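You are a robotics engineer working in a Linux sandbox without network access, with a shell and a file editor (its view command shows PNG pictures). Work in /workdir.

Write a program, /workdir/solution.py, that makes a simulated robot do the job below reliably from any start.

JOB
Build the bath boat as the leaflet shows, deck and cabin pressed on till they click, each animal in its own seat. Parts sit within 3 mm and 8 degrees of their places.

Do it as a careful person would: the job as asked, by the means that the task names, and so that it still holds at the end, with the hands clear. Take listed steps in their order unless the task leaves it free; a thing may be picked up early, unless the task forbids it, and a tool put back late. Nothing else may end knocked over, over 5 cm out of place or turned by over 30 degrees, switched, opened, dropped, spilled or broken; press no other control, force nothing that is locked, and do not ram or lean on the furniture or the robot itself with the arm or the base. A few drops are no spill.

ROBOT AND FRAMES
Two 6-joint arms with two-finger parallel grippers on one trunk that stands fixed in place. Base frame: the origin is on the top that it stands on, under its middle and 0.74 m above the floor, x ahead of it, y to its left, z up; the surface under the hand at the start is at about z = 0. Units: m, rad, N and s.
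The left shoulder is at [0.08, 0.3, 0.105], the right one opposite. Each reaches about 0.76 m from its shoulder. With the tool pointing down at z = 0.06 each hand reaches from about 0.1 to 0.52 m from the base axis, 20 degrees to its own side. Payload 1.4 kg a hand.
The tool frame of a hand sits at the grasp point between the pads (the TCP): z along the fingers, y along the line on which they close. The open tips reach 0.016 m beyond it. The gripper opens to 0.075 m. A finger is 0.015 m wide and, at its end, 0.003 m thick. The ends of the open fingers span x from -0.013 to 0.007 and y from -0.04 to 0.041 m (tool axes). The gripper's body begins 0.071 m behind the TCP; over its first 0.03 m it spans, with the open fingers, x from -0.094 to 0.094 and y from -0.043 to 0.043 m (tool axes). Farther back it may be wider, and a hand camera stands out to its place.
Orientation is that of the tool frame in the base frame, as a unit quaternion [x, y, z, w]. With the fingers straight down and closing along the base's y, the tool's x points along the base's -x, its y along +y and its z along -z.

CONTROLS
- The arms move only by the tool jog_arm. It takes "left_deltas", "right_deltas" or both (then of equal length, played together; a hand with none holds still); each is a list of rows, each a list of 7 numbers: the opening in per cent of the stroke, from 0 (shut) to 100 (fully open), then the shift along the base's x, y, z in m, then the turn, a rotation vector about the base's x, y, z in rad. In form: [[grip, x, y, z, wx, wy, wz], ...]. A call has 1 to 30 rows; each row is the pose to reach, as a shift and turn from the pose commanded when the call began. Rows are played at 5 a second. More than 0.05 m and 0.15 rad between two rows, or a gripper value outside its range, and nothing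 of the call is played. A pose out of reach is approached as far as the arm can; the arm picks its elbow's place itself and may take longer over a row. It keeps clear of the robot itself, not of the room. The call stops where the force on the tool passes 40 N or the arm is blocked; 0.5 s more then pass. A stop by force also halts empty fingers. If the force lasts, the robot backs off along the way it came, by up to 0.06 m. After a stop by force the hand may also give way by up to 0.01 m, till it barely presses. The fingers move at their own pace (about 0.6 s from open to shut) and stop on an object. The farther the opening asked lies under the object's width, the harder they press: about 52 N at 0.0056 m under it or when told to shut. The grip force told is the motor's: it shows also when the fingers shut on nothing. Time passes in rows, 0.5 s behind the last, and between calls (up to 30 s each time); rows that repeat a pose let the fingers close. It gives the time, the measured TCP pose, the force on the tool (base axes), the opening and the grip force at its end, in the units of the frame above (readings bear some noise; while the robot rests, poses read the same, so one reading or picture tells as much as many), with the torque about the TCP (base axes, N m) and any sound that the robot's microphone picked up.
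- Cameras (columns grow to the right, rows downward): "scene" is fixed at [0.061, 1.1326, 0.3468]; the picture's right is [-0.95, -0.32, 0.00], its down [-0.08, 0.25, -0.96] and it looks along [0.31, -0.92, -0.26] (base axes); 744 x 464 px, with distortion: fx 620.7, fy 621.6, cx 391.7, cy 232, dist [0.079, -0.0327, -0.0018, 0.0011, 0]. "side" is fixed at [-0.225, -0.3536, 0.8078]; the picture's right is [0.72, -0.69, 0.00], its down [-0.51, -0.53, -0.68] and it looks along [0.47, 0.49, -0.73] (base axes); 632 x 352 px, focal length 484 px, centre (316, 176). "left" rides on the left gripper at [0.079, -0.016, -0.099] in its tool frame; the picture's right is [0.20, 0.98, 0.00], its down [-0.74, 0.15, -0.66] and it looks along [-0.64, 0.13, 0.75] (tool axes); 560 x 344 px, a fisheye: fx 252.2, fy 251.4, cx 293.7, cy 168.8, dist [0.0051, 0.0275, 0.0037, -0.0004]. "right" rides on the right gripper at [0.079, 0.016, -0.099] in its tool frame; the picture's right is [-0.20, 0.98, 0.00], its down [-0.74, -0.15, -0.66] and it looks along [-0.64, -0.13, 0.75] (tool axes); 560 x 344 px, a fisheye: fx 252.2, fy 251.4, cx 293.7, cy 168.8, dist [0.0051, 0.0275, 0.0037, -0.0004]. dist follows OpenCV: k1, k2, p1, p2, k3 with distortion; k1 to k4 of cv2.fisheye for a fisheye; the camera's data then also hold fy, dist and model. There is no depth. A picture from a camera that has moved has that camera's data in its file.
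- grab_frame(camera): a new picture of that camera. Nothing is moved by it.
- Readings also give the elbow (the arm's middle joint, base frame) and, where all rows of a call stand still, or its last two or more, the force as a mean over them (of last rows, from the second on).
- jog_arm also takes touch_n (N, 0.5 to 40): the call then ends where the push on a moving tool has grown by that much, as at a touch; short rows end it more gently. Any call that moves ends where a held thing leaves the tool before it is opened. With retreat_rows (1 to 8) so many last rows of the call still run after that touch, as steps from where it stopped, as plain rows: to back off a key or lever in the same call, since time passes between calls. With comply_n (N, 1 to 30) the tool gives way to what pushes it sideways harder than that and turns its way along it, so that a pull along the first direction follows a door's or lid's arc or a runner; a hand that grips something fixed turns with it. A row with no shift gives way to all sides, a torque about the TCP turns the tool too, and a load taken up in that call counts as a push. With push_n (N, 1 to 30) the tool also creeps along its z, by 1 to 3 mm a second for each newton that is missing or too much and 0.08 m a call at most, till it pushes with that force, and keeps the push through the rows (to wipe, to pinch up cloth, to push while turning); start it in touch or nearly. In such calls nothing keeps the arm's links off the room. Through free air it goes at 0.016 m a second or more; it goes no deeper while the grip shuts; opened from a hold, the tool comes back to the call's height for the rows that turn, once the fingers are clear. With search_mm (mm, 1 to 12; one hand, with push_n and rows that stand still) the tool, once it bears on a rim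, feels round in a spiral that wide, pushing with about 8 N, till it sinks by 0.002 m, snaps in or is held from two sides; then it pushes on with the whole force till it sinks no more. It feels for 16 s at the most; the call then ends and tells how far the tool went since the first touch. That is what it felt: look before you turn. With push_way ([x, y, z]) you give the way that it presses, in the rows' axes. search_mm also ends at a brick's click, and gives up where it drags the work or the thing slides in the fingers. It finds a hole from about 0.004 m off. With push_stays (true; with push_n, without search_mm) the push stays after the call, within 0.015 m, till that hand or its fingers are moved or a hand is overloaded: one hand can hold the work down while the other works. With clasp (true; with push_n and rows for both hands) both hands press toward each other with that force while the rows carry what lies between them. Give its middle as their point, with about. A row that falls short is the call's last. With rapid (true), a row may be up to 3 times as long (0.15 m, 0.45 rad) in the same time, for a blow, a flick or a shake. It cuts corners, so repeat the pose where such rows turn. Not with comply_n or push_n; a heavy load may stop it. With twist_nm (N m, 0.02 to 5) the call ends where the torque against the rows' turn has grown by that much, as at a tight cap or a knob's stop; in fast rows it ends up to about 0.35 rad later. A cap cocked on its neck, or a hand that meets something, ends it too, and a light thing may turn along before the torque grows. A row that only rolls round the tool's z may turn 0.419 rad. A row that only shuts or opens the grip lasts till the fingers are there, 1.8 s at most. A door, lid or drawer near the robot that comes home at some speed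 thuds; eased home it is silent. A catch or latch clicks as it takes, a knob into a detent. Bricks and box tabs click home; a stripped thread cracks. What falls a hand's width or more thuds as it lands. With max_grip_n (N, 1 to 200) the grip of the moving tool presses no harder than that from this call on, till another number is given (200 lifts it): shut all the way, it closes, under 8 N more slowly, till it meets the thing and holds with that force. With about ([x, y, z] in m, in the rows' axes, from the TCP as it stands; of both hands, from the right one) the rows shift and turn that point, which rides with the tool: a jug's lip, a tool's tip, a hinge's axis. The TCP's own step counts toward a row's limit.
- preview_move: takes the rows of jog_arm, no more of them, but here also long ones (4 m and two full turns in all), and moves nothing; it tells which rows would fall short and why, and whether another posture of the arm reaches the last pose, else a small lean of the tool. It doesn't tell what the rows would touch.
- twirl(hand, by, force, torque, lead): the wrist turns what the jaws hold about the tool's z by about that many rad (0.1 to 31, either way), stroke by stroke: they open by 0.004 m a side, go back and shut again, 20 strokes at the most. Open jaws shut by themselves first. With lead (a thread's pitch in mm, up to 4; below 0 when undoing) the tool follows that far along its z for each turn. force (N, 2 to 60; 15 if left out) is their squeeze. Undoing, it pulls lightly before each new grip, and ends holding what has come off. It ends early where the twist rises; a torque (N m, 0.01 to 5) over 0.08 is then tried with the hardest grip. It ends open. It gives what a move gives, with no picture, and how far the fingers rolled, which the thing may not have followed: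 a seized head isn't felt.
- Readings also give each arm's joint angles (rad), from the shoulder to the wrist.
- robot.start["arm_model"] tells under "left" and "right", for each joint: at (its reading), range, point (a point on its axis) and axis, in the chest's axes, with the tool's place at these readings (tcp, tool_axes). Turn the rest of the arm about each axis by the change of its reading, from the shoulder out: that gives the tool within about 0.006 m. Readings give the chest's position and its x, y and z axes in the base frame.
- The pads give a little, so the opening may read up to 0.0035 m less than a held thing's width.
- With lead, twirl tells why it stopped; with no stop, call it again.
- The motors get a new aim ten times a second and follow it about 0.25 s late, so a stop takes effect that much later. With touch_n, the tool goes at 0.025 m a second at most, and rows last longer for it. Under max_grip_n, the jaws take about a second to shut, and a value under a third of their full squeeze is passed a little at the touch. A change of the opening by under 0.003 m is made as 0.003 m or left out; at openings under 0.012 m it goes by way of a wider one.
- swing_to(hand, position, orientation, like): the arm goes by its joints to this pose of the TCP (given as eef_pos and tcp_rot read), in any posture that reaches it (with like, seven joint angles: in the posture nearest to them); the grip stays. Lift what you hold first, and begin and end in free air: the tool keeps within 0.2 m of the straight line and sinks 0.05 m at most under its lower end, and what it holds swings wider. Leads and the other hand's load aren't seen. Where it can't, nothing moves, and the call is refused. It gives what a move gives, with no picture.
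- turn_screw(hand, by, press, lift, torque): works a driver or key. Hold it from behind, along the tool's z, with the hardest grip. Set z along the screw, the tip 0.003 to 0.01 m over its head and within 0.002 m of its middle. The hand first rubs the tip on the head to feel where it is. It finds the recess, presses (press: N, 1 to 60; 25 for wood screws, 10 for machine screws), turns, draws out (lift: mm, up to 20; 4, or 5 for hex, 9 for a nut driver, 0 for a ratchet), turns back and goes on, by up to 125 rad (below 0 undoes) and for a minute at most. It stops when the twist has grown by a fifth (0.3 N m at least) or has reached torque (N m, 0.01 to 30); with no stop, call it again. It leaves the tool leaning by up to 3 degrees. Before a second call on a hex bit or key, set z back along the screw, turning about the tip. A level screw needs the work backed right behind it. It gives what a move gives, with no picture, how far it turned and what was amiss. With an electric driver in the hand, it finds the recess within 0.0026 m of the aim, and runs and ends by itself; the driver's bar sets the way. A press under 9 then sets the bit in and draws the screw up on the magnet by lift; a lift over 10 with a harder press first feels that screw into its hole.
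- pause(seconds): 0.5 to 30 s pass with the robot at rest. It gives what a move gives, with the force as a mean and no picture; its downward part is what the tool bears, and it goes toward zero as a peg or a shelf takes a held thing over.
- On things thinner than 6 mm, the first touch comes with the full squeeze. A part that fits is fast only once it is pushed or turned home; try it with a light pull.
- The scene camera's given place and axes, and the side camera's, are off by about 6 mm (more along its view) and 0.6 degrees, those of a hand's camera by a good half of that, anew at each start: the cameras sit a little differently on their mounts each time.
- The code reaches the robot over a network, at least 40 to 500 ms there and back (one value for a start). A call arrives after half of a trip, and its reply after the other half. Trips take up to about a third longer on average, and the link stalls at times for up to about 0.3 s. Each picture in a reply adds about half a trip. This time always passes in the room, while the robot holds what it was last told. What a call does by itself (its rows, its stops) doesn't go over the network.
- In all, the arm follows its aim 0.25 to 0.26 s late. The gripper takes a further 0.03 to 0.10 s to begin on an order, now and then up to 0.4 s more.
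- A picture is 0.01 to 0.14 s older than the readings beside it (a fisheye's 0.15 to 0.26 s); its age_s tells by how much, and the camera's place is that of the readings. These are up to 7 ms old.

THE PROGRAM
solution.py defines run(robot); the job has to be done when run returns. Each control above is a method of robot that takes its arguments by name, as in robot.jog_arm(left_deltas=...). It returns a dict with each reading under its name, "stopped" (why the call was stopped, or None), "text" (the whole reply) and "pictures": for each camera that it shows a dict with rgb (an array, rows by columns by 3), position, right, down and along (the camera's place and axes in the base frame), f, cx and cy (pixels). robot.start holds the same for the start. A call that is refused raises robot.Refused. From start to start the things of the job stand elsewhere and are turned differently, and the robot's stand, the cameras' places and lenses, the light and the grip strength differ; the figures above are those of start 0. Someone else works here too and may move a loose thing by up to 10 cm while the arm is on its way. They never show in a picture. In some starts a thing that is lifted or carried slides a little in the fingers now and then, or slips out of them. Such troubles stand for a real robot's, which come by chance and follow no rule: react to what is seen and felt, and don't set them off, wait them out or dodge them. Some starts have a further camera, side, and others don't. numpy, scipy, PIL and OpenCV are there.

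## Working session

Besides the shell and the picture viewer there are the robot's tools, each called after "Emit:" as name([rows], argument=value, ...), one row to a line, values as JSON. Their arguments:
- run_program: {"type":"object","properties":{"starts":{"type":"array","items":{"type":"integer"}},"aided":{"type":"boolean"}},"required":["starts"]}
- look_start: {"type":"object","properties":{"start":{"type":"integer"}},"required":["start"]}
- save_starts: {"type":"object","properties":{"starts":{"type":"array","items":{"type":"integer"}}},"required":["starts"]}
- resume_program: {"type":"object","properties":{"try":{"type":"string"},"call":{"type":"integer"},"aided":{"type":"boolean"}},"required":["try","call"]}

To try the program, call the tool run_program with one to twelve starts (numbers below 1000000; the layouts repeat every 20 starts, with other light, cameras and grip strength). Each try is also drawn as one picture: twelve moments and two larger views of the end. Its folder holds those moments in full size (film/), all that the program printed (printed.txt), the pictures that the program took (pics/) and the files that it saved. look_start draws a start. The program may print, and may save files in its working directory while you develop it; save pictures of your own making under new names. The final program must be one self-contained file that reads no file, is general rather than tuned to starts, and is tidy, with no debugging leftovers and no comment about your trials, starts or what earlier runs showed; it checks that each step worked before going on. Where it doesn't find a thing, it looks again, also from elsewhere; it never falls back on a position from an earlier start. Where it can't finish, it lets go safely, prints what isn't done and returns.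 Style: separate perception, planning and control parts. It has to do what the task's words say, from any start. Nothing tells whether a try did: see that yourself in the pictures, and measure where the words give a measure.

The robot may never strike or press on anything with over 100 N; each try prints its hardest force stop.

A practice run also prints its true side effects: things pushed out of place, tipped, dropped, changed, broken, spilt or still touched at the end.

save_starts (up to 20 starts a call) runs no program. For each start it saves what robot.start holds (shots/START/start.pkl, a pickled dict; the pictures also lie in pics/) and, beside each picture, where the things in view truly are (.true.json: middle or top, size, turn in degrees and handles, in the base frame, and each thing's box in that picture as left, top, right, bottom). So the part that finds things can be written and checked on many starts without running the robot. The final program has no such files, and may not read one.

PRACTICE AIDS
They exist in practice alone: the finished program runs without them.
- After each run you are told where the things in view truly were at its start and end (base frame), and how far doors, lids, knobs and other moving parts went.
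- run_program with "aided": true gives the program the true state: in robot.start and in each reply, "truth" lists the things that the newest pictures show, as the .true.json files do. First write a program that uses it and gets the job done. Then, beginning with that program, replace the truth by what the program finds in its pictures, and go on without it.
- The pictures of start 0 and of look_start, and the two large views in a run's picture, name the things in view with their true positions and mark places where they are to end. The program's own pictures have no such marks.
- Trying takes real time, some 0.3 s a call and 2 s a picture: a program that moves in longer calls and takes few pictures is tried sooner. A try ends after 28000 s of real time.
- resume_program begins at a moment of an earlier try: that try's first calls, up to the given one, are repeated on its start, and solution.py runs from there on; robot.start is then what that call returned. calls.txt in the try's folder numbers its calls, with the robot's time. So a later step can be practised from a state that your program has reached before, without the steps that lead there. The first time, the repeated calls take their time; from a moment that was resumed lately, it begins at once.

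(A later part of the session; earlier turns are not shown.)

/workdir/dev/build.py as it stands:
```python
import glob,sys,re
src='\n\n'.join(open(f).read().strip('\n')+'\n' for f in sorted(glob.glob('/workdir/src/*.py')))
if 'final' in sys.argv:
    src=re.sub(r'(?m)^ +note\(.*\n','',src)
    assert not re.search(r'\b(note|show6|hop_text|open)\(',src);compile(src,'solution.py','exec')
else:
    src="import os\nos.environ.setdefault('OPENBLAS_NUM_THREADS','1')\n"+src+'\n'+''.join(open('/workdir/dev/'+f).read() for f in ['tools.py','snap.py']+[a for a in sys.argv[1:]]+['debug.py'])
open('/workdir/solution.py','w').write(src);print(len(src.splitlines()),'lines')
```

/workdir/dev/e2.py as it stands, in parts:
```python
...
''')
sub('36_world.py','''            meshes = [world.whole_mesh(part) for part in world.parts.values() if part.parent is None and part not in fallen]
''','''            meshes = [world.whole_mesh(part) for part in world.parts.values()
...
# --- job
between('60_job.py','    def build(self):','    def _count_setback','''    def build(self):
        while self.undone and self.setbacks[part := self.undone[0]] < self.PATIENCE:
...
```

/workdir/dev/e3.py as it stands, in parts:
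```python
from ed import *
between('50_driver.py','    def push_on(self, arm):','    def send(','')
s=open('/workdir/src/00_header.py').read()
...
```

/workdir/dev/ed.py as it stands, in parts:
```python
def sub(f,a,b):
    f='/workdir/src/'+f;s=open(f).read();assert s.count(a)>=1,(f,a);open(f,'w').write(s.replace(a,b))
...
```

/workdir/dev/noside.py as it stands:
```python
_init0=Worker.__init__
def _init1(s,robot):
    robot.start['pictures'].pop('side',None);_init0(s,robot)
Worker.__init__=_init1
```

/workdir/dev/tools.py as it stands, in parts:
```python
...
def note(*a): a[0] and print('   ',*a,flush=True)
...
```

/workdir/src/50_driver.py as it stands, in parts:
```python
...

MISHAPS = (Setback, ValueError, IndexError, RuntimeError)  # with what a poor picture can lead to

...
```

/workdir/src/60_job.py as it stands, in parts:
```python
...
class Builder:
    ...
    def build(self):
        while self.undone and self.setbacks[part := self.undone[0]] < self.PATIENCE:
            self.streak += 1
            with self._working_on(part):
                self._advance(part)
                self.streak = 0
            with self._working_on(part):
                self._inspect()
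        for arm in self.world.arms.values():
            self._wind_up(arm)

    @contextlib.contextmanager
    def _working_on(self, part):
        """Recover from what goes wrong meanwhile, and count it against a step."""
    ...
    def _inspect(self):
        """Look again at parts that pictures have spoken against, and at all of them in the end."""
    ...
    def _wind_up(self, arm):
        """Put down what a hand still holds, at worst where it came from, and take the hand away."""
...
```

Emit:
run_program(starts=[164,168,178,179,177,163,169,160], aided=true)

```text
start 164: the program crashed; ended at 68 s after 19 calls; force stops 0; side effects: boat hull is still touched; picture: runs/028_start164/film.png
truly, at the start (base frame, m): boat hull middle [0.377, 0.138, 0.02], turned -131.0 degrees; ballast weight middle [0.254, 0.252, 0.008], turned -139.0 degrees; paddle wheel middle [0.537, 0.391, 0.022], turned -84.0 degrees; wheel hood middle [0.204, 0.028, 0.008], turned 59.0 degrees; cabin roof middle [0.344, 0.403, 0.012], turned 134.0 degrees; boat funnel middle [0.263, 0.189, 0.017], turned 62.0 degrees; boat funnel middle [0.105, -0.124, 0.017], turned 48.0 degrees; flag mast middle [0.447, 0.308, 0.034], turned -141.0 degrees; toy lifebuoy middle [0.37, 0.322, 0.005], turned 106.0 degrees; toy lion middle [0.311, -0.195, 0.026], turned -113.0 degrees; toy giraffe middle [0.087, 0.108, 0.035], turned 62.0 degrees; toy fox middle [0.257, -0.132, 0.027], turned -19.0 degrees; boat deck middle [0.613, 0.209, 0.013], turned -135.0 degrees; boat cabin middle [0.29, -0.062, 0.017], turned -153.0 degrees; boat leaflet middle [0.612, -0.02, 0.133], turned -135.0 degrees
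truly, at the end (base frame, m): boat hull middle [0.379, 0.138, 0.03], turned -131.0 degrees; ballast weight middle [0.254, 0.252, 0.008], turned -139.0 degrees; paddle wheel middle [0.537, 0.391, 0.022], turned -84.0 degrees; wheel hood middle [0.204, 0.028, 0.008], turned 59.0 degrees; cabin roof middle [0.344, 0.403, 0.012], turned 134.0 degrees; boat funnel middle [0.263, 0.189, 0.017], turned 62.0 degrees; boat funnel middle [0.105, -0.124, 0.017], turned 48.0 degrees; flag mast middle [0.447, 0.308, 0.034], turned -141.0 degrees; toy lifebuoy middle [0.37, 0.322, 0.005], turned 106.0 degrees; toy lion middle [0.311, -0.195, 0.026], turned -113.0 degrees; toy giraffe middle [0.087, 0.108, 0.035], turned 62.0 degrees; toy fox middle [0.257, -0.132, 0.027], turned -19.0 degrees; boat deck middle [0.613, 0.209, 0.013], turned -135.0 degrees; boat cabin middle [0.29, -0.062, 0.017], turned -153.0 degrees; boat leaflet middle [0.612, -0.02, 0.133], turned -135.0 degrees
cpu 34.419370122 calls 19
Traceback (most recent call last):
  File "solution.py", line 3478, in run
    try: _run(LOG)
         ~~~~^^^^^
  File "solution.py", line 3337, in run
    builder.build()
    ~~~~~~~~~~~~~^^
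  File "solution.py", line 3177, in build
    self._advance(part)
    ~~~~~~~~~~~~~^^^^^^
  File "solution.py", line 3220, in _advance
    self.worker.pick(hop)
    ~~~~~~~~~~~~~~~~^^^^^
  File "solution.py", line 2996, in pick
    self.look(arm)
    ~~~~~~~~~^^^^^
  File "solution.py", line 2883, in look
    look = self.driver.look(arm.side)
  File "solution.py", line 2738, in look
    return self.world.observe(camera, self.robot.grab_frame(camera=camera)["pictures"][camera])
           ~~~~~~~~~~~~~~~~~~^^^^^^^^^^^^^^^^^^^^^^^^^^^^^^^^^^^^^^^^^^^^^^^^^^^^^^^^^^^^^^^^^^
  File "solution.py", line 3468, in _obs
    miss=set(w.missing);t=time.process_time();k=_observe(w,name,pic)
                                                ~~~~~~~~^^^^^^^^^^^^
  File "solution.py", line 1758, in observe
    look.track()
    ~~~~~~~~~~^^
  File "solution.py", line 1825, in track
    if self._follow(members[0]) or root is not world.leaflet and self._recover(root, members[0]):
       ~~~~~~~~~~~~^^^^^^^^^^^^
  File "solution.py", line 1860, in _follow
    fit = self._allow_for_shift(thing, fit)
  File "solution.py", line 1882, in _allow_for_shift
    note("shift" * (odds > 2), thing.name, round(odds, 1), round(fit.support, 2), round(wide.support, 2), show6(wide.step))
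         ~~~~~~~~^~~~~~~~~~~~
TypeError: can't multiply sequence by non-int of type 'numpy.bool'

start 168: the program crashed; ended at 98 s after 27 calls; force stops 0; side effects: boat ballast is still touched; picture: runs/028_start168/film.png
truly, at the start (base frame, m): boat hull middle [0.373, 0.135, 0.02], turned -135.0 degrees; ballast weight middle [0.277, -0.081, 0.008], turned -34.0 degrees; paddle wheel middle [0.303, 0.392, 0.022], turned -130.0 degrees; wheel hood middle [0.207, 0.147, 0.008], turned 43.0 degrees; cabin roof middle [0.739, 0.322, 0.012], turned -93.0 degrees; boat funnel middle [0.201, 0.281, 0.017], turned 58.0 degrees; boat funnel middle [0.235, -0.175, 0.017], turned -70.0 degrees; flag mast middle [0.291, 0.208, 0.034], turned 174.0 degrees; toy lifebuoy middle [0.237, -0.004, 0.005], turned 135.0 degrees; toy lion middle [0.058, -0.076, 0.026], turned 105.0 degrees; toy giraffe middle [0.186, 0.058, 0.035], turned -28.0 degrees; toy fox middle [0.172, -0.019, 0.027], turned -146.0 degrees; boat deck middle [0.456, 0.453, 0.013], turned 134.0 degrees; boat cabin middle [0.059, 0.09, 0.017], turned 119.0 degrees; boat leaflet middle [0.595, -0.021, 0.133], turned -142.0 degrees
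truly, at the end (base frame, m): boat hull middle [0.373, 0.135, 0.02], turned -135.0 degrees; ballast weight middle [0.277, -0.083, 0.017], turned -34.0 degrees; paddle wheel middle [0.303, 0.392, 0.022], turned -130.0 degrees; wheel hood middle [0.207, 0.147, 0.008], turned 43.0 degrees; cabin roof middle [0.739, 0.322, 0.012], turned -93.0 degrees; boat funnel middle [0.201, 0.281, 0.017], turned 58.0 degrees; boat funnel middle [0.235, -0.175, 0.017], turned -70.0 degrees; flag mast middle [0.291, 0.208, 0.034], turned 174.0 degrees; toy lifebuoy middle [0.237, -0.004, 0.005], turned 135.0 degrees; toy lion middle [0.058, -0.076, 0.026], turned 105.0 degrees; toy giraffe middle [0.186, 0.058, 0.035], turned -28.0 degrees; toy fox middle [0.172, -0.019, 0.027], turned -146.0 degrees; boat deck middle [0.456, 0.453, 0.013], turned 134.0 degrees; boat cabin middle [0.059, 0.09, 0.017], turned 119.0 degrees; boat leaflet middle [0.595, -0.021, 0.133], turned -142.0 degrees
cpu 45.583526368 calls 27
Traceback (most recent call last):
  File "solution.py", line 3478, in run
    try: _run(LOG)
         ~~~~^^^^^
  File "solution.py", line 3337, in run
    builder.build()
    ~~~~~~~~~~~~~^^
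  File "solution.py", line 3177, in build
    self._advance(part)
    ~~~~~~~~~~~~~^^^^^^
  File "solution.py", line 3220, in _advance
    self.worker.pick(hop)
    ~~~~~~~~~~~~~~~~^^^^^
  File "solution.py", line 2996, in pick
    self.look(arm)
    ~~~~~~~~~^^^^^
  File "solution.py", line 2883, in look
    look = self.driver.look(arm.side)
  File "solution.py", line 2738, in look
    return self.world.observe(camera, self.robot.grab_frame(camera=camera)["pictures"][camera])
           ~~~~~~~~~~~~~~~~~~^^^^^^^^^^^^^^^^^^^^^^^^^^^^^^^^^^^^^^^^^^^^^^^^^^^^^^^^^^^^^^^^^^
  File "solution.py", line 3468, in _obs
    miss=set(w.missing);t=time.process_time();k=_observe(w,name,pic)
                                                ~~~~~~~~^^^^^^^^^^^^
  File "solution.py", line 1758, in observe
    look.track()
    ~~~~~~~~~~^^
  File "solution.py", line 1825, in track
    if self._follow(members[0]) or root is not world.leaflet and self._recover(root, members[0]):
       ~~~~~~~~~~~~^^^^^^^^^^^^
  File "solution.py", line 1860, in _follow
    fit = self._allow_for_shift(thing, fit)
  File "solution.py", line 1882, in _allow_for_shift
    note("shift" * (odds > 2), thing.name, round(odds, 1), round(fit.support, 2), round(wide.support, 2), show6(wide.step))
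         ~~~~~~~~^~~~~~~~~~~~
TypeError: can't multiply sequence by non-int of type 'numpy.bool'

start 178: the program crashed; ended at 82 s after 21 calls; force stops 0; side effects: boat hull is still touched; picture: runs/028_start178/film.png
truly, at the start (base frame, m): boat hull middle [0.318, 0.15, 0.02], turned -91.0 degrees; ballast weight middle [0.301, -0.037, 0.008], turned 45.0 degrees; paddle wheel middle [0.146, 0.153, 0.022], turned -24.0 degrees; wheel hood middle [0.256, -0.267, 0.008], turned -89.0 degrees; cabin roof middle [0.323, 0.626, 0.012], turned 154.0 degrees; boat funnel middle [0.43, 0.096, 0.017], turned 149.0 degrees; boat funnel middle [0.189, 0.046, 0.017], turned -128.0 degrees; flag mast middle [0.423, -0.018, 0.034], turned -107.0 degrees; toy lifebuoy middle [0.146, 0.581, 0.005], turned 36.0 degrees; toy lion middle [0.474, 0.201, 0.026], turned -146.0 degrees; toy giraffe middle [0.153, -0.134, 0.035], turned 144.0 degrees; toy fox middle [0.106, -0.035, 0.027], turned -49.0 degrees; boat deck middle [0.349, 0.44, 0.013], turned -24.0 degrees; boat cabin middle [0.42, -0.19, 0.017], turned -48.0 degrees; boat leaflet middle [0.61, 0.125, 0.133], turned -91.0 degrees
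truly, at the end (base frame, m): boat hull middle [0.319, 0.149, 0.031], turned -91.0 degrees; ballast weight middle [0.301, -0.037, 0.008], turned 45.0 degrees; paddle wheel middle [0.146, 0.153, 0.022], turned -24.0 degrees; wheel hood middle [0.256, -0.267, 0.008], turned -89.0 degrees; cabin roof middle [0.323, 0.626, 0.012], turned 154.0 degrees; boat funnel middle [0.43, 0.096, 0.017], turned 149.0 degrees; boat funnel middle [0.189, 0.046, 0.017], turned -128.0 degrees; flag mast middle [0.423, -0.018, 0.034], turned -107.0 degrees; toy lifebuoy middle [0.146, 0.581, 0.005], turned 36.0 degrees; toy lion middle [0.474, 0.201, 0.026], turned -146.0 degrees; toy giraffe middle [0.153, -0.134, 0.035], turned 144.0 degrees; toy fox middle [0.106, -0.035, 0.027], turned -49.0 degrees; boat deck middle [0.349, 0.44, 0.013], turned -24.0 degrees; boat cabin middle [0.42, -0.19, 0.017], turned -48.0 degrees; boat leaflet middle [0.61, 0.125, 0.133], turned -91.0 degrees
cpu 40.851481777 calls 21
Traceback (most recent call last):
  File "solution.py", line 3478, in run
    try: _run(LOG)
         ~~~~^^^^^
  File "solution.py", line 3337, in run
    builder.build()
    ~~~~~~~~~~~~~^^
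  File "solution.py", line 3177, in build
    self._advance(part)
    ~~~~~~~~~~~~~^^^^^^
  File "solution.py", line 3220, in _advance
    self.worker.pick(hop)
    ~~~~~~~~~~~~~~~~^^^^^
  File "solution.py", line 2996, in pick
    self.look(arm)
    ~~~~~~~~~^^^^^
  File "solution.py", line 2883, in look
    look = self.driver.look(arm.side)
  File "solution.py", line 2738, in look
    return self.world.observe(camera, self.robot.grab_frame(camera=camera)["pictures"][camera])
           ~~~~~~~~~~~~~~~~~~^^^^^^^^^^^^^^^^^^^^^^^^^^^^^^^^^^^^^^^^^^^^^^^^^^^^^^^^^^^^^^^^^^
  File "solution.py", line 3468, in _obs
    miss=set(w.missing);t=time.process_time();k=_observe(w,name,pic)
                                                ~~~~~~~~^^^^^^^^^^^^
  File "solution.py", line 1758, in observe
    look.track()
    ~~~~~~~~~~^^
  File "solution.py", line 1825, in track
    if self._follow(members[0]) or root is not world.leaflet and self._recover(root, members[0]):
       ~~~~~~~~~~~~^^^^^^^^^^^^
  File "solution.py", line 1860, in _follow
    fit = self._allow_for_shift(thing, fit)
  File "solution.py", line 1882, in _allow_for_shift
    note("shift" * (odds > 2), thing.name, round(odds, 1), round(fit.support, 2), round(wide.support, 2), show6(wide.step))
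         ~~~~~~~~^~~~~~~~~~~~
TypeError: can't multiply sequence by non-int of type 'numpy.bool'

start 179: the program crashed; ended at 79 s after 23 calls; force stops 0; side effects: boat hull is still touched; picture: runs/028_start179/film.png
truly, at the start (base frame, m): boat hull middle [0.371, 0.185, 0.02], turned -90.0 degrees; ballast weight middle [0.429, -0.202, 0.008], turned 45.0 degrees; paddle wheel middle [0.211, 0.255, 0.022], turned 73.0 degrees; wheel hood middle [0.212, -0.205, 0.008], turned 144.0 degrees; cabin roof middle [0.309, 0.428, 0.012], turned -30.0 degrees; boat funnel middle [0.228, 0.192, 0.017], turned 52.0 degrees; boat funnel middle [0.522, -0.107, 0.017], turned -35.0 degrees; flag mast middle [0.481, -0.05, 0.034], turned -58.0 degrees; toy lifebuoy middle [0.242, 0.517, 0.005], turned 71.0 degrees; toy lion middle [0.579, -0.139, 0.026], turned -97.0 degrees; toy giraffe middle [0.51, 0.006, 0.035], turned -17.0 degrees; toy fox middle [0.355, 0.011, 0.027], turned -49.0 degrees; boat deck middle [0.486, 0.381, 0.013], turned -90.0 degrees; boat cabin middle [0.222, 0.076, 0.017], turned 105.0 degrees; boat leaflet middle [0.651, 0.188, 0.133], turned -89.0 degrees
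truly, at the end (base frame, m): boat hull middle [0.373, 0.184, 0.03], turned -90.0 degrees; ballast weight middle [0.429, -0.202, 0.008], turned 45.0 degrees; paddle wheel middle [0.211, 0.255, 0.022], turned 73.0 degrees; wheel hood middle [0.212, -0.205, 0.008], turned 144.0 degrees; cabin roof middle [0.309, 0.428, 0.012], turned -30.0 degrees; boat funnel middle [0.228, 0.192, 0.017], turned 52.0 degrees; boat funnel middle [0.522, -0.107, 0.017], turned -35.0 degrees; flag mast middle [0.481, -0.05, 0.034], turned -58.0 degrees; toy lifebuoy middle [0.242, 0.517, 0.005], turned 71.0 degrees; toy lion middle [0.579, -0.139, 0.026], turned -97.0 degrees; toy giraffe middle [0.51, 0.006, 0.035], turned -17.0 degrees; toy fox middle [0.355, 0.011, 0.027], turned -49.0 degrees; boat deck middle [0.486, 0.381, 0.013], turned -90.0 degrees; boat cabin middle [0.222, 0.076, 0.017], turned 105.0 degrees; boat leaflet middle [0.651, 0.188, 0.133], turned -89.0 degrees
cpu 43.955341831 calls 23
Traceback (most recent call last):
  File "solution.py", line 3478, in run
    try: _run(LOG)
         ~~~~^^^^^
  File "solution.py", line 3337, in run
    builder.build()
    ~~~~~~~~~~~~~^^
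  File "solution.py", line 3177, in build
    self._advance(part)
    ~~~~~~~~~~~~~^^^^^^
  File "solution.py", line 3220, in _advance
    self.worker.pick(hop)
    ~~~~~~~~~~~~~~~~^^^^^
  File "solution.py", line 2996, in pick
    self.look(arm)
    ~~~~~~~~~^^^^^
  File "solution.py", line 2883, in look
    look = self.driver.look(arm.side)
  File "solution.py", line 2738, in look
    return self.world.observe(camera, self.robot.grab_frame(camera=camera)["pictures"][camera])
           ~~~~~~~~~~~~~~~~~~^^^^^^^^^^^^^^^^^^^^^^^^^^^^^^^^^^^^^^^^^^^^^^^^^^^^^^^^^^^^^^^^^^
  File "solution.py", line 3468, in _obs
    miss=set(w.missing);t=time.process_time();k=_observe(w,name,pic)
                                                ~~~~~~~~^^^^^^^^^^^^
  File "solution.py", line 1758, in observe
    look.track()
    ~~~~~~~~~~^^
  File "solution.py", line 1825, in track
    if self._follow(members[0]) or root is not world.leaflet and self._recover(root, members[0]):
       ~~~~~~~~~~~~^^^^^^^^^^^^
  File "solution.py", line 1860, in _follow
    fit = self._allow_for_shift(thing, fit)
  File "solution.py", line 1882, in _allow_for_shift
    note("shift" * (odds > 2), thing.name, round(odds, 1), round(fit.support, 2), round(wide.support, 2), show6(wide.step))
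         ~~~~~~~~^~~~~~~~~~~~
TypeError: can't multiply sequence by non-int of type 'numpy.bool'

start 177: the program crashed; ended at 107 s after 30 calls; force stops 0; side effects: boat hull is still touched; picture: runs/028_start177/film.png
truly, at the start (base frame, m): boat hull middle [0.429, 0.123, 0.02], turned -135.0 degrees; ballast weight middle [0.105, -0.195, 0.008], turned -145.0 degrees; paddle wheel middle [0.456, -0.011, 0.022], turned 92.0 degrees; wheel hood middle [0.271, 0.131, 0.008], turned 168.0 degrees; cabin roof middle [0.567, 0.309, 0.012], turned 52.0 degrees; boat funnel middle [0.211, -0.145, 0.017], turned 64.0 degrees; boat funnel middle [0.263, -0.166, 0.017], turned 89.0 degrees; flag mast middle [0.417, 0.231, 0.034], turned -63.0 degrees; toy lifebuoy middle [0.378, 0.31, 0.005], turned -131.0 degrees; toy lion middle [0.066, -0.074, 0.026], turned 134.0 degrees; toy giraffe middle [0.161, -0.084, 0.035], turned 44.0 degrees; toy fox middle [0.408, -0.095, 0.027], turned -78.0 degrees; boat deck middle [0.658, 0.17, 0.013], turned -133.0 degrees; boat cabin middle [0.343, -0.138, 0.017], turned 62.0 degrees; boat leaflet middle [0.612, -0.106, 0.133], turned -135.0 degrees
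truly, at the end (base frame, m): boat hull middle [0.43, 0.123, 0.029], turned -135.0 degrees; ballast weight middle [0.105, -0.195, 0.008], turned -145.0 degrees; paddle wheel middle [0.456, -0.011, 0.022], turned 92.0 degrees; wheel hood middle [0.271, 0.131, 0.008], turned 168.0 degrees; cabin roof middle [0.567, 0.309, 0.012], turned 52.0 degrees; boat funnel middle [0.211, -0.145, 0.017], turned 64.0 degrees; boat funnel middle [0.263, -0.166, 0.017], turned 89.0 degrees; flag mast middle [0.417, 0.231, 0.034], turned -63.0 degrees; toy lifebuoy middle [0.378, 0.31, 0.005], turned -131.0 degrees; toy lion middle [0.066, -0.074, 0.026], turned 134.0 degrees; toy giraffe middle [0.161, -0.084, 0.035], turned 44.0 degrees; toy fox middle [0.408, -0.095, 0.027], turned -78.0 degrees; boat deck middle [0.658, 0.17, 0.013], turned -133.0 degrees; boat cabin middle [0.343, -0.138, 0.017], turned 62.0 degrees; boat leaflet middle [0.612, -0.106, 0.133], turned -135.0 degrees
cpu 47.007539122 calls 30
Traceback (most recent call last):
  File "solution.py", line 3478, in run
    try: _run(LOG)
         ~~~~^^^^^
  File "solution.py", line 3337, in run
    builder.build()
    ~~~~~~~~~~~~~^^
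  File "solution.py", line 3177, in build
    self._advance(part)
    ~~~~~~~~~~~~~^^^^^^
  File "solution.py", line 3220, in _advance
    self.worker.pick(hop)
    ~~~~~~~~~~~~~~~~^^^^^
  File "solution.py", line 2996, in pick
    self.look(arm)
    ~~~~~~~~~^^^^^
  File "solution.py", line 2883, in look
    look = self.driver.look(arm.side)
  File "solution.py", line 2738, in look
    return self.world.observe(camera, self.robot.grab_frame(camera=camera)["pictures"][camera])
           ~~~~~~~~~~~~~~~~~~^^^^^^^^^^^^^^^^^^^^^^^^^^^^^^^^^^^^^^^^^^^^^^^^^^^^^^^^^^^^^^^^^^
  File "solution.py", line 3468, in _obs
    miss=set(w.missing);t=time.process_time();k=_observe(w,name,pic)
                                                ~~~~~~~~^^^^^^^^^^^^
  File "solution.py", line 1758, in observe
    look.track()
    ~~~~~~~~~~^^
  File "solution.py", line 1825, in track
    if self._follow(members[0]) or root is not world.leaflet and self._recover(root, members[0]):
       ~~~~~~~~~~~~^^^^^^^^^^^^
  File "solution.py", line 1860, in _follow
    fit = self._allow_for_shift(thing, fit)
  File "solution.py", line 1882, in _allow_for_shift
    note("shift" * (odds > 2), thing.name, round(odds, 1), round(fit.support, 2), round(wide.support, 2), show6(wide.step))
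         ~~~~~~~~^~~~~~~~~~~~
TypeError: can't multiply sequence by non-int of type 'numpy.bool'

start 163: the program crashed; ended at 83 s after 21 calls; force stops 0; side effects: boat ballast is still touched; picture: runs/028_start163/film.png
truly, at the start (base frame, m): boat hull middle [0.394, 0.159, 0.02], turned -135.0 degrees; ballast weight middle [0.337, -0.009, 0.008], turned 22.0 degrees; paddle wheel middle [0.412, 0.343, 0.022], turned 143.0 degrees; wheel hood middle [0.216, -0.045, 0.008], turned 22.0 degrees; cabin roof middle [0.303, 0.27, 0.012], turned 108.0 degrees; boat funnel middle [0.464, 0.008, 0.017], turned -88.0 degrees; boat funnel middle [0.421, 0.031, 0.017], turned 15.0 degrees; toy lifebuoy middle [0.589, 0.392, 0.005], turned -26.0 degrees; toy lion middle [0.029, -0.161, 0.026], turned -112.0 degrees; toy giraffe middle [0.288, -0.158, 0.035], turned -113.0 degrees; toy fox middle [0.23, 0.232, 0.027], turned -176.0 degrees; boat deck middle [0.613, 0.209, 0.013], turned -135.0 degrees; boat cabin middle [0.125, 0.1, 0.017], turned 1.0 degrees; boat leaflet middle [0.601, -0.033, 0.133], turned -135.0 degrees
truly, at the end (base frame, m): boat hull middle [0.394, 0.159, 0.02], turned -135.0 degrees; ballast weight middle [0.339, -0.01, 0.016], turned 22.0 degrees; paddle wheel middle [0.412, 0.343, 0.022], turned 143.0 degrees; wheel hood middle [0.216, -0.045, 0.008], turned 22.0 degrees; cabin roof middle [0.303, 0.27, 0.012], turned 108.0 degrees; boat funnel middle [0.464, 0.008, 0.017], turned -88.0 degrees; boat funnel middle [0.421, 0.031, 0.017], turned 15.0 degrees; flag mast middle [0.217, 0.111, 0.034], turned -112.0 degrees; toy lifebuoy middle [0.589, 0.392, 0.005], turned -26.0 degrees; toy lion middle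 [0.029, -0.161, 0.026], turned -112.0 degrees; toy giraffe middle [0.288, -0.158, 0.035], turned -113.0 degrees; toy fox middle [0.23, 0.232, 0.027], turned -176.0 degrees; boat deck middle [0.613, 0.209, 0.013], turned -135.0 degrees; boat cabin middle [0.125, 0.1, 0.017], turned 1.0 degrees; boat leaflet middle [0.601, -0.033, 0.133], turned -135.0 degrees
cpu 43.386752241 calls 21
Traceback (most recent call last):
  File "solution.py", line 3478, in run
    try: _run(LOG)
         ~~~~^^^^^
  File "solution.py", line 3337, in run
    builder.build()
    ~~~~~~~~~~~~~^^
  File "solution.py", line 3177, in build
    self._advance(part)
    ~~~~~~~~~~~~~^^^^^^
  File "solution.py", line 3220, in _advance
    self.worker.pick(hop)
    ~~~~~~~~~~~~~~~~^^^^^
  File "solution.py", line 2996, in pick
    self.look(arm)
    ~~~~~~~~~^^^^^
  File "solution.py", line 2883, in look
    look = self.driver.look(arm.side)
  File "solution.py", line 2738, in look
    return self.world.observe(camera, self.robot.grab_frame(camera=camera)["pictures"][camera])
           ~~~~~~~~~~~~~~~~~~^^^^^^^^^^^^^^^^^^^^^^^^^^^^^^^^^^^^^^^^^^^^^^^^^^^^^^^^^^^^^^^^^^
  File "solution.py", line 3468, in _obs
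    miss=set(w.missing);t=time.process_time();k=_observe(w,name,pic)
                                                ~~~~~~~~^^^^^^^^^^^^
  File "solution.py", line 1758, in observe
    look.track()
    ~~~~~~~~~~^^
  File "solution.py", line 1825, in track
    if self._follow(members[0]) or root is not world.leaflet and self._recover(root, members[0]):
       ~~~~~~~~~~~~^^^^^^^^^^^^
  File "solution.py", line 1860, in _follow
    fit = self._allow_for_shift(thing, fit)
  File "solution.py", line 1882, in _allow_for_shift
    note("shift" * (odds > 2), thing.name, round(odds, 1), round(fit.support, 2), round(wide.support, 2), show6(wide.step))
         ~~~~~~~~^~~~~~~~~~~~
TypeError: can't multiply sequence by non-int of type 'numpy.bool'

start 169: the program crashed; ended at 82 s after 23 calls; force stops 0; side effects: boat hull is still touched; picture: runs/028_start169/film.png
truly, at the start (base frame, m): boat hull middle [0.49, -0.066, 0.02], turned -180.0 degrees; ballast weight middle [0.143, -0.241, 0.008], turned -133.0 degrees; paddle wheel middle [0.695, -0.039, 0.022], turned 100.0 degrees; wheel hood middle [0.26, -0.183, 0.008], turned -90.0 degrees; cabin roof middle [0.729, 0.129, 0.012], turned -20.0 degrees; boat funnel middle [0.424, -0.194, 0.017], turned 170.0 degrees; boat funnel middle [0.346, -0.207, 0.017], turned 43.0 degrees; flag mast middle [0.43, 0.085, 0.034], turned 118.0 degrees; toy lifebuoy middle [0.525, 0.023, 0.005], turned 24.0 degrees; toy lion middle [0.375, 0.132, 0.026], turned 147.0 degrees; toy giraffe middle [0.006, -0.136, 0.035], turned 111.0 degrees; toy fox middle [0.217, 0.1, 0.027], turned 58.0 degrees; boat deck middle [0.682, -0.19, 0.013], turned 179.0 degrees; boat cabin middle [0.263, -0.018, 0.017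], turned -158.0 degrees; boat leaflet middle [0.453, -0.363, 0.133], turned -179.0 degrees
truly, at the end (base frame, m): boat hull middle [0.492, -0.066, 0.032], turned 180.0 degrees; ballast weight middle [0.143, -0.241, 0.008], turned -133.0 degrees; paddle wheel middle [0.695, -0.039, 0.022], turned 100.0 degrees; wheel hood middle [0.26, -0.183, 0.008], turned -90.0 degrees; cabin roof middle [0.729, 0.129, 0.012], turned -20.0 degrees; boat funnel middle [0.424, -0.194, 0.017], turned 170.0 degrees; boat funnel middle [0.346, -0.207, 0.017], turned 43.0 degrees; flag mast middle [0.43, 0.085, 0.034], turned 118.0 degrees; toy lifebuoy middle [0.525, 0.023, 0.005], turned 24.0 degrees; toy lion middle [0.375, 0.132, 0.026], turned 147.0 degrees; toy giraffe middle [0.006, -0.136, 0.035], turned 111.0 degrees; toy fox middle [0.217, 0.1, 0.027], turned 58.0 degrees; boat deck middle [0.682, -0.19, 0.013], turned 179.0 degrees; boat cabin middle [0.263, -0.018, 0.017], turned -158.0 degrees; boat leaflet middle [0.453, -0.363, 0.133], turned -179.0 degrees
cpu 38.632315749 calls 23
Traceback (most recent call last):
  File "solution.py", line 3478, in run
    try: _run(LOG)
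         ~~~~^^^^^
  File "solution.py", line 3337, in run
    builder.build()
    ~~~~~~~~~~~~~^^
  File "solution.py", line 3177, in build
    self._advance(part)
    ~~~~~~~~~~~~~^^^^^^
  File "solution.py", line 3220, in _advance
    self.worker.pick(hop)
    ~~~~~~~~~~~~~~~~^^^^^
  File "solution.py", line 2996, in pick
    self.look(arm)
    ~~~~~~~~~^^^^^
  File "solution.py", line 2883, in look
    look = self.driver.look(arm.side)
  File "solution.py", line 2738, in look
    return self.world.observe(camera, self.robot.grab_frame(camera=camera)["pictures"][camera])
           ~~~~~~~~~~~~~~~~~~^^^^^^^^^^^^^^^^^^^^^^^^^^^^^^^^^^^^^^^^^^^^^^^^^^^^^^^^^^^^^^^^^^
  File "solution.py", line 3468, in _obs
    miss=set(w.missing);t=time.process_time();k=_observe(w,name,pic)
                                                ~~~~~~~~^^^^^^^^^^^^
  File "solution.py", line 1758, in observe
    look.track()
    ~~~~~~~~~~^^
  File "solution.py", line 1825, in track
    if self._follow(members[0]) or root is not world.leaflet and self._recover(root, members[0]):
       ~~~~~~~~~~~~^^^^^^^^^^^^
  File "solution.py", line 1860, in _follow
    fit = self._allow_for_shift(thing, fit)
  File "solution.py", line 1882, in _allow_for_shift
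    note("shift" * (odds > 2), thing.name, round(odds, 1), round(fit.support, 2), round(wide.support, 2), show6(wide.step))
         ~~~~~~~~^~~~~~~~~~~~
TypeError: can't multiply sequence by non-int of type 'numpy.bool'

start 160: the program crashed; ended at 89 s after 22 calls; force stops 0; side effects: boat hull is still touched; picture: runs/028_start160/film.png
truly, at the start (base frame, m): boat hull middle [0.333, 0.373, 0.02], turned 91.0 degrees; ballast weight middle [0.497, 0.14, 0.008], turned 137.0 degrees; paddle wheel middle [0.303, 0.645, 0.022], turned -134.0 degrees; wheel hood middle [0.299, -0.211, 0.008], turned 70.0 degrees; cabin roof middle [0.13, 0.501, 0.012], turned -113.0 degrees; boat funnel middle [0.415, 0.322, 0.017], turned -146.0 degrees; boat funnel middle [0.244, 0.216, 0.017], turned 137.0 degrees; flag mast middle [0.14, 0.248, 0.034], turned 21.0 degrees; toy lifebuoy middle [0.445, 0.228, 0.005], turned 14.0 degrees; toy lion middle [0.367, 0.022, 0.026], turned 24.0 degrees; toy giraffe middle [0.371, 0.17, 0.035], turned -10.0 degrees; toy fox middle [0.434, -0.014, 0.027], turned 153.0 degrees; boat deck middle [0.476, 0.501, 0.013], turned -92.0 degrees; boat cabin middle [0.462, -0.08, 0.017], turned 89.0 degrees; boat leaflet middle [0.66, 0.348, 0.133], turned -90.0 degrees
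truly, at the end (base frame, m): boat hull middle [0.334, 0.374, 0.032], turned 91.0 degrees; ballast weight middle [0.497, 0.14, 0.008], turned 137.0 degrees; paddle wheel middle [0.303, 0.645, 0.022], turned -134.0 degrees; wheel hood middle [0.299, -0.211, 0.008], turned 70.0 degrees; cabin roof middle [0.13, 0.501, 0.012], turned -113.0 degrees; boat funnel middle [0.415, 0.322, 0.017], turned -146.0 degrees; boat funnel middle [0.244, 0.216, 0.017], turned 137.0 degrees; flag mast middle [0.14, 0.248, 0.034], turned 21.0 degrees; toy lifebuoy middle [0.445, 0.228, 0.005], turned 14.0 degrees; toy lion middle [0.367, 0.022, 0.026], turned 24.0 degrees; toy giraffe middle [0.371, 0.17, 0.035], turned -10.0 degrees; toy fox middle [0.434, -0.014, 0.027], turned 153.0 degrees; boat deck middle [0.476, 0.501, 0.013], turned -92.0 degrees; boat cabin middle [0.462, -0.08, 0.017], turned 89.0 degrees; boat leaflet middle [0.66, 0.348, 0.133], turned -90.0 degrees
cpu 42.911430868 calls 22
Traceback (most recent call last):
  File "solution.py", line 3478, in run
    try: _run(LOG)
         ~~~~^^^^^
  File "solution.py", line 3337, in run
    builder.build()
    ~~~~~~~~~~~~~^^
  File "solution.py", line 3177, in build
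    self._advance(part)
    ~~~~~~~~~~~~~^^^^^^
  File "solution.py", line 3220, in _advance
    self.worker.pick(hop)
    ~~~~~~~~~~~~~~~~^^^^^
  File "solution.py", line 2996, in pick
    self.look(arm)
    ~~~~~~~~~^^^^^
  File "solution.py", line 2883, in look
    look = self.driver.look(arm.side)
  File "solution.py", line 2738, in look
    return self.world.observe(camera, self.robot.grab_frame(camera=camera)["pictures"][camera])
           ~~~~~~~~~~~~~~~~~~^^^^^^^^^^^^^^^^^^^^^^^^^^^^^^^^^^^^^^^^^^^^^^^^^^^^^^^^^^^^^^^^^^
  File "solution.py", line 3468, in _obs
    miss=set(w.missing);t=time.process_time();k=_observe(w,name,pic)
                                                ~~~~~~~~^^^^^^^^^^^^
  File "solution.py", line 1758, in observe
    look.track()
    ~~~~~~~~~~^^
  File "solution.py", line 1825, in track
    if self._follow(members[0]) or root is not world.leaflet and self._recover(root, members[0]):
       ~~~~~~~~~~~~^^^^^^^^^^^^
  File "solution.py", line 1860, in _follow
    fit = self._allow_for_shift(thing, fit)
  File "solution.py", line 1882, in _allow_for_shift
    note("shift" * (odds > 2), thing.name, round(odds, 1), round(fit.support, 2), round(wide.support, 2), show6(wide.step))
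         ~~~~~~~~^~~~~~~~~~~~
TypeError: can't multiply sequence by non-int of type 'numpy.bool'
```

```bash
cd /workdir/dev; cat > e4.py <<'EOF'
from ed import *
sub('36_world.py','note("shift" * (odds > 2),','note("shift" if odds > 2 else "",')
sub('60_job.py','''                self._inspect()
        for arm in self.world.arms.values():
            self._wind_up(arm)
''','''                self._inspect()

    def clear_hands(self):
        for arm in self.world.arms.values():
            self._wind_up(arm)
''')
sub('60_job.py','''    builder.build()
''','''    try:
        builder.build()
    finally:
        builder.clear_hands()
''')
sub('50_driver.py','MISHAPS = (Setback, ValueError, IndexError, RuntimeError)','MISHAPS = (Setback, ValueError, IndexError, RuntimeError, cv2.error)')
EOF
PYTHONPATH=. python3 e4.py; python3 build.py noside.py; rm -rf ../runs/028_*
```

```text
3485 lines
```

Emit:
run_program(starts=[164,168], aided=true)

```text
start 164: the program ran to its end; ended at 1298 s after 680 calls; force stops 0; side effects: none; picture: runs/029_start164/film.png
truly, at the start (base frame, m): boat hull middle [0.377, 0.138, 0.02], turned -131.0 degrees; ballast weight middle [0.254, 0.252, 0.008], turned -139.0 degrees; paddle wheel middle [0.537, 0.391, 0.022], turned -84.0 degrees; wheel hood middle [0.204, 0.028, 0.008], turned 59.0 degrees; cabin roof middle [0.344, 0.403, 0.012], turned 134.0 degrees; boat funnel middle [0.263, 0.189, 0.017], turned 62.0 degrees; boat funnel middle [0.105, -0.124, 0.017], turned 48.0 degrees; flag mast middle [0.447, 0.308, 0.034], turned -141.0 degrees; toy lifebuoy middle [0.37, 0.322, 0.005], turned 106.0 degrees; toy lion middle [0.311, -0.195, 0.026], turned -113.0 degrees; toy giraffe middle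 [0.087, 0.108, 0.035], turned 62.0 degrees; toy fox middle [0.257, -0.132, 0.027], turned -19.0 degrees; boat deck middle [0.613, 0.209, 0.013], turned -135.0 degrees; boat cabin middle [0.29, -0.062, 0.017], turned -153.0 degrees; boat leaflet middle [0.612, -0.02, 0.133], turned -135.0 degrees
truly, at the end (base frame, m): boat hull middle [0.341, 0.15, 0.02], turned 90.0 degrees; ballast weight middle [0.34, 0.16, 0.012], turned 90.0 degrees; paddle wheel middle [0.34, 0.042, 0.03], turned 90.0 degrees; wheel hood middle [0.341, 0.043, 0.053], turned 90.0 degrees; cabin roof middle [0.341, 0.112, 0.085], turned 90.0 degrees; boat funnel middle [0.34, 0.134, 0.102], turned 47.0 degrees; boat funnel middle [0.341, 0.09, 0.102], turned 107.0 degrees; flag mast middle [0.34, 0.104, 0.119], turned 89.0 degrees; toy lifebuoy middle [0.34, 0.256, 0.05], turned 90.0 degrees; toy lion middle [0.341, 0.213, 0.071], turned 90.0 degrees; toy giraffe middle [0.319, 0.173, 0.08], turned 89.0 degrees; toy fox middle [0.362, 0.175, 0.072], turned 91.0 degrees; boat deck middle [0.341, 0.149, 0.048], turned 90.0 degrees; boat cabin middle [0.341, 0.111, 0.062], turned 90.0 degrees
The boat is built.
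cpu 203.548721276 calls 680

start 168: the program ran to its end; ended at 994 s after 465 calls; force stops 0; side effects: none; picture: runs/029_start168/film.png
truly, at the start (base frame, m): boat hull middle [0.373, 0.135, 0.02], turned -135.0 degrees; ballast weight middle [0.277, -0.081, 0.008], turned -34.0 degrees; paddle wheel middle [0.303, 0.392, 0.022], turned -130.0 degrees; wheel hood middle [0.207, 0.147, 0.008], turned 43.0 degrees; cabin roof middle [0.739, 0.322, 0.012], turned -93.0 degrees; boat funnel middle [0.201, 0.281, 0.017], turned 58.0 degrees; boat funnel middle [0.235, -0.175, 0.017], turned -70.0 degrees; flag mast middle [0.291, 0.208, 0.034], turned 174.0 degrees; toy lifebuoy middle [0.237, -0.004, 0.005], turned 135.0 degrees; toy lion middle [0.058, -0.076, 0.026], turned 105.0 degrees; toy giraffe middle [0.186, 0.058, 0.035], turned -28.0 degrees; toy fox middle [0.172, -0.019, 0.027], turned -146.0 degrees; boat deck middle [0.456, 0.453, 0.013], turned 134.0 degrees; boat cabin middle [0.059, 0.09, 0.017], turned 119.0 degrees; boat leaflet middle [0.595, -0.021, 0.133], turned -142.0 degrees
truly, at the end (base frame, m): boat hull middle [0.374, 0.134, 0.02], turned -135.0 degrees; ballast weight middle [0.367, 0.127, 0.012], turned 45.0 degrees; paddle wheel middle [0.451, 0.21, 0.03], turned -135.0 degrees; wheel hood middle [0.45, 0.21, 0.053], turned 45.0 degrees; cabin roof middle [0.401, 0.162, 0.085], turned -135.0 degrees; boat funnel middle [0.385, 0.146, 0.102], turned -14.0 degrees; boat funnel middle [0.416, 0.177, 0.102], turned -10.0 degrees; flag mast middle [0.407, 0.167, 0.119], turned -137.0 degrees; toy lifebuoy middle [0.298, 0.06, 0.05], turned 150.0 degrees; toy lion middle [0.329, 0.089, 0.071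], turned -135.0 degrees; toy giraffe middle [0.372, 0.102, 0.08], turned -130.0 degrees; toy fox middle [0.342, 0.133, 0.072], turned -137.0 degrees; boat deck middle [0.374, 0.135, 0.048], turned -135.0 degrees; boat cabin middle [0.401, 0.162, 0.062], turned -135.0 degrees
The boat is built.
cpu 163.442608524 calls 465
```

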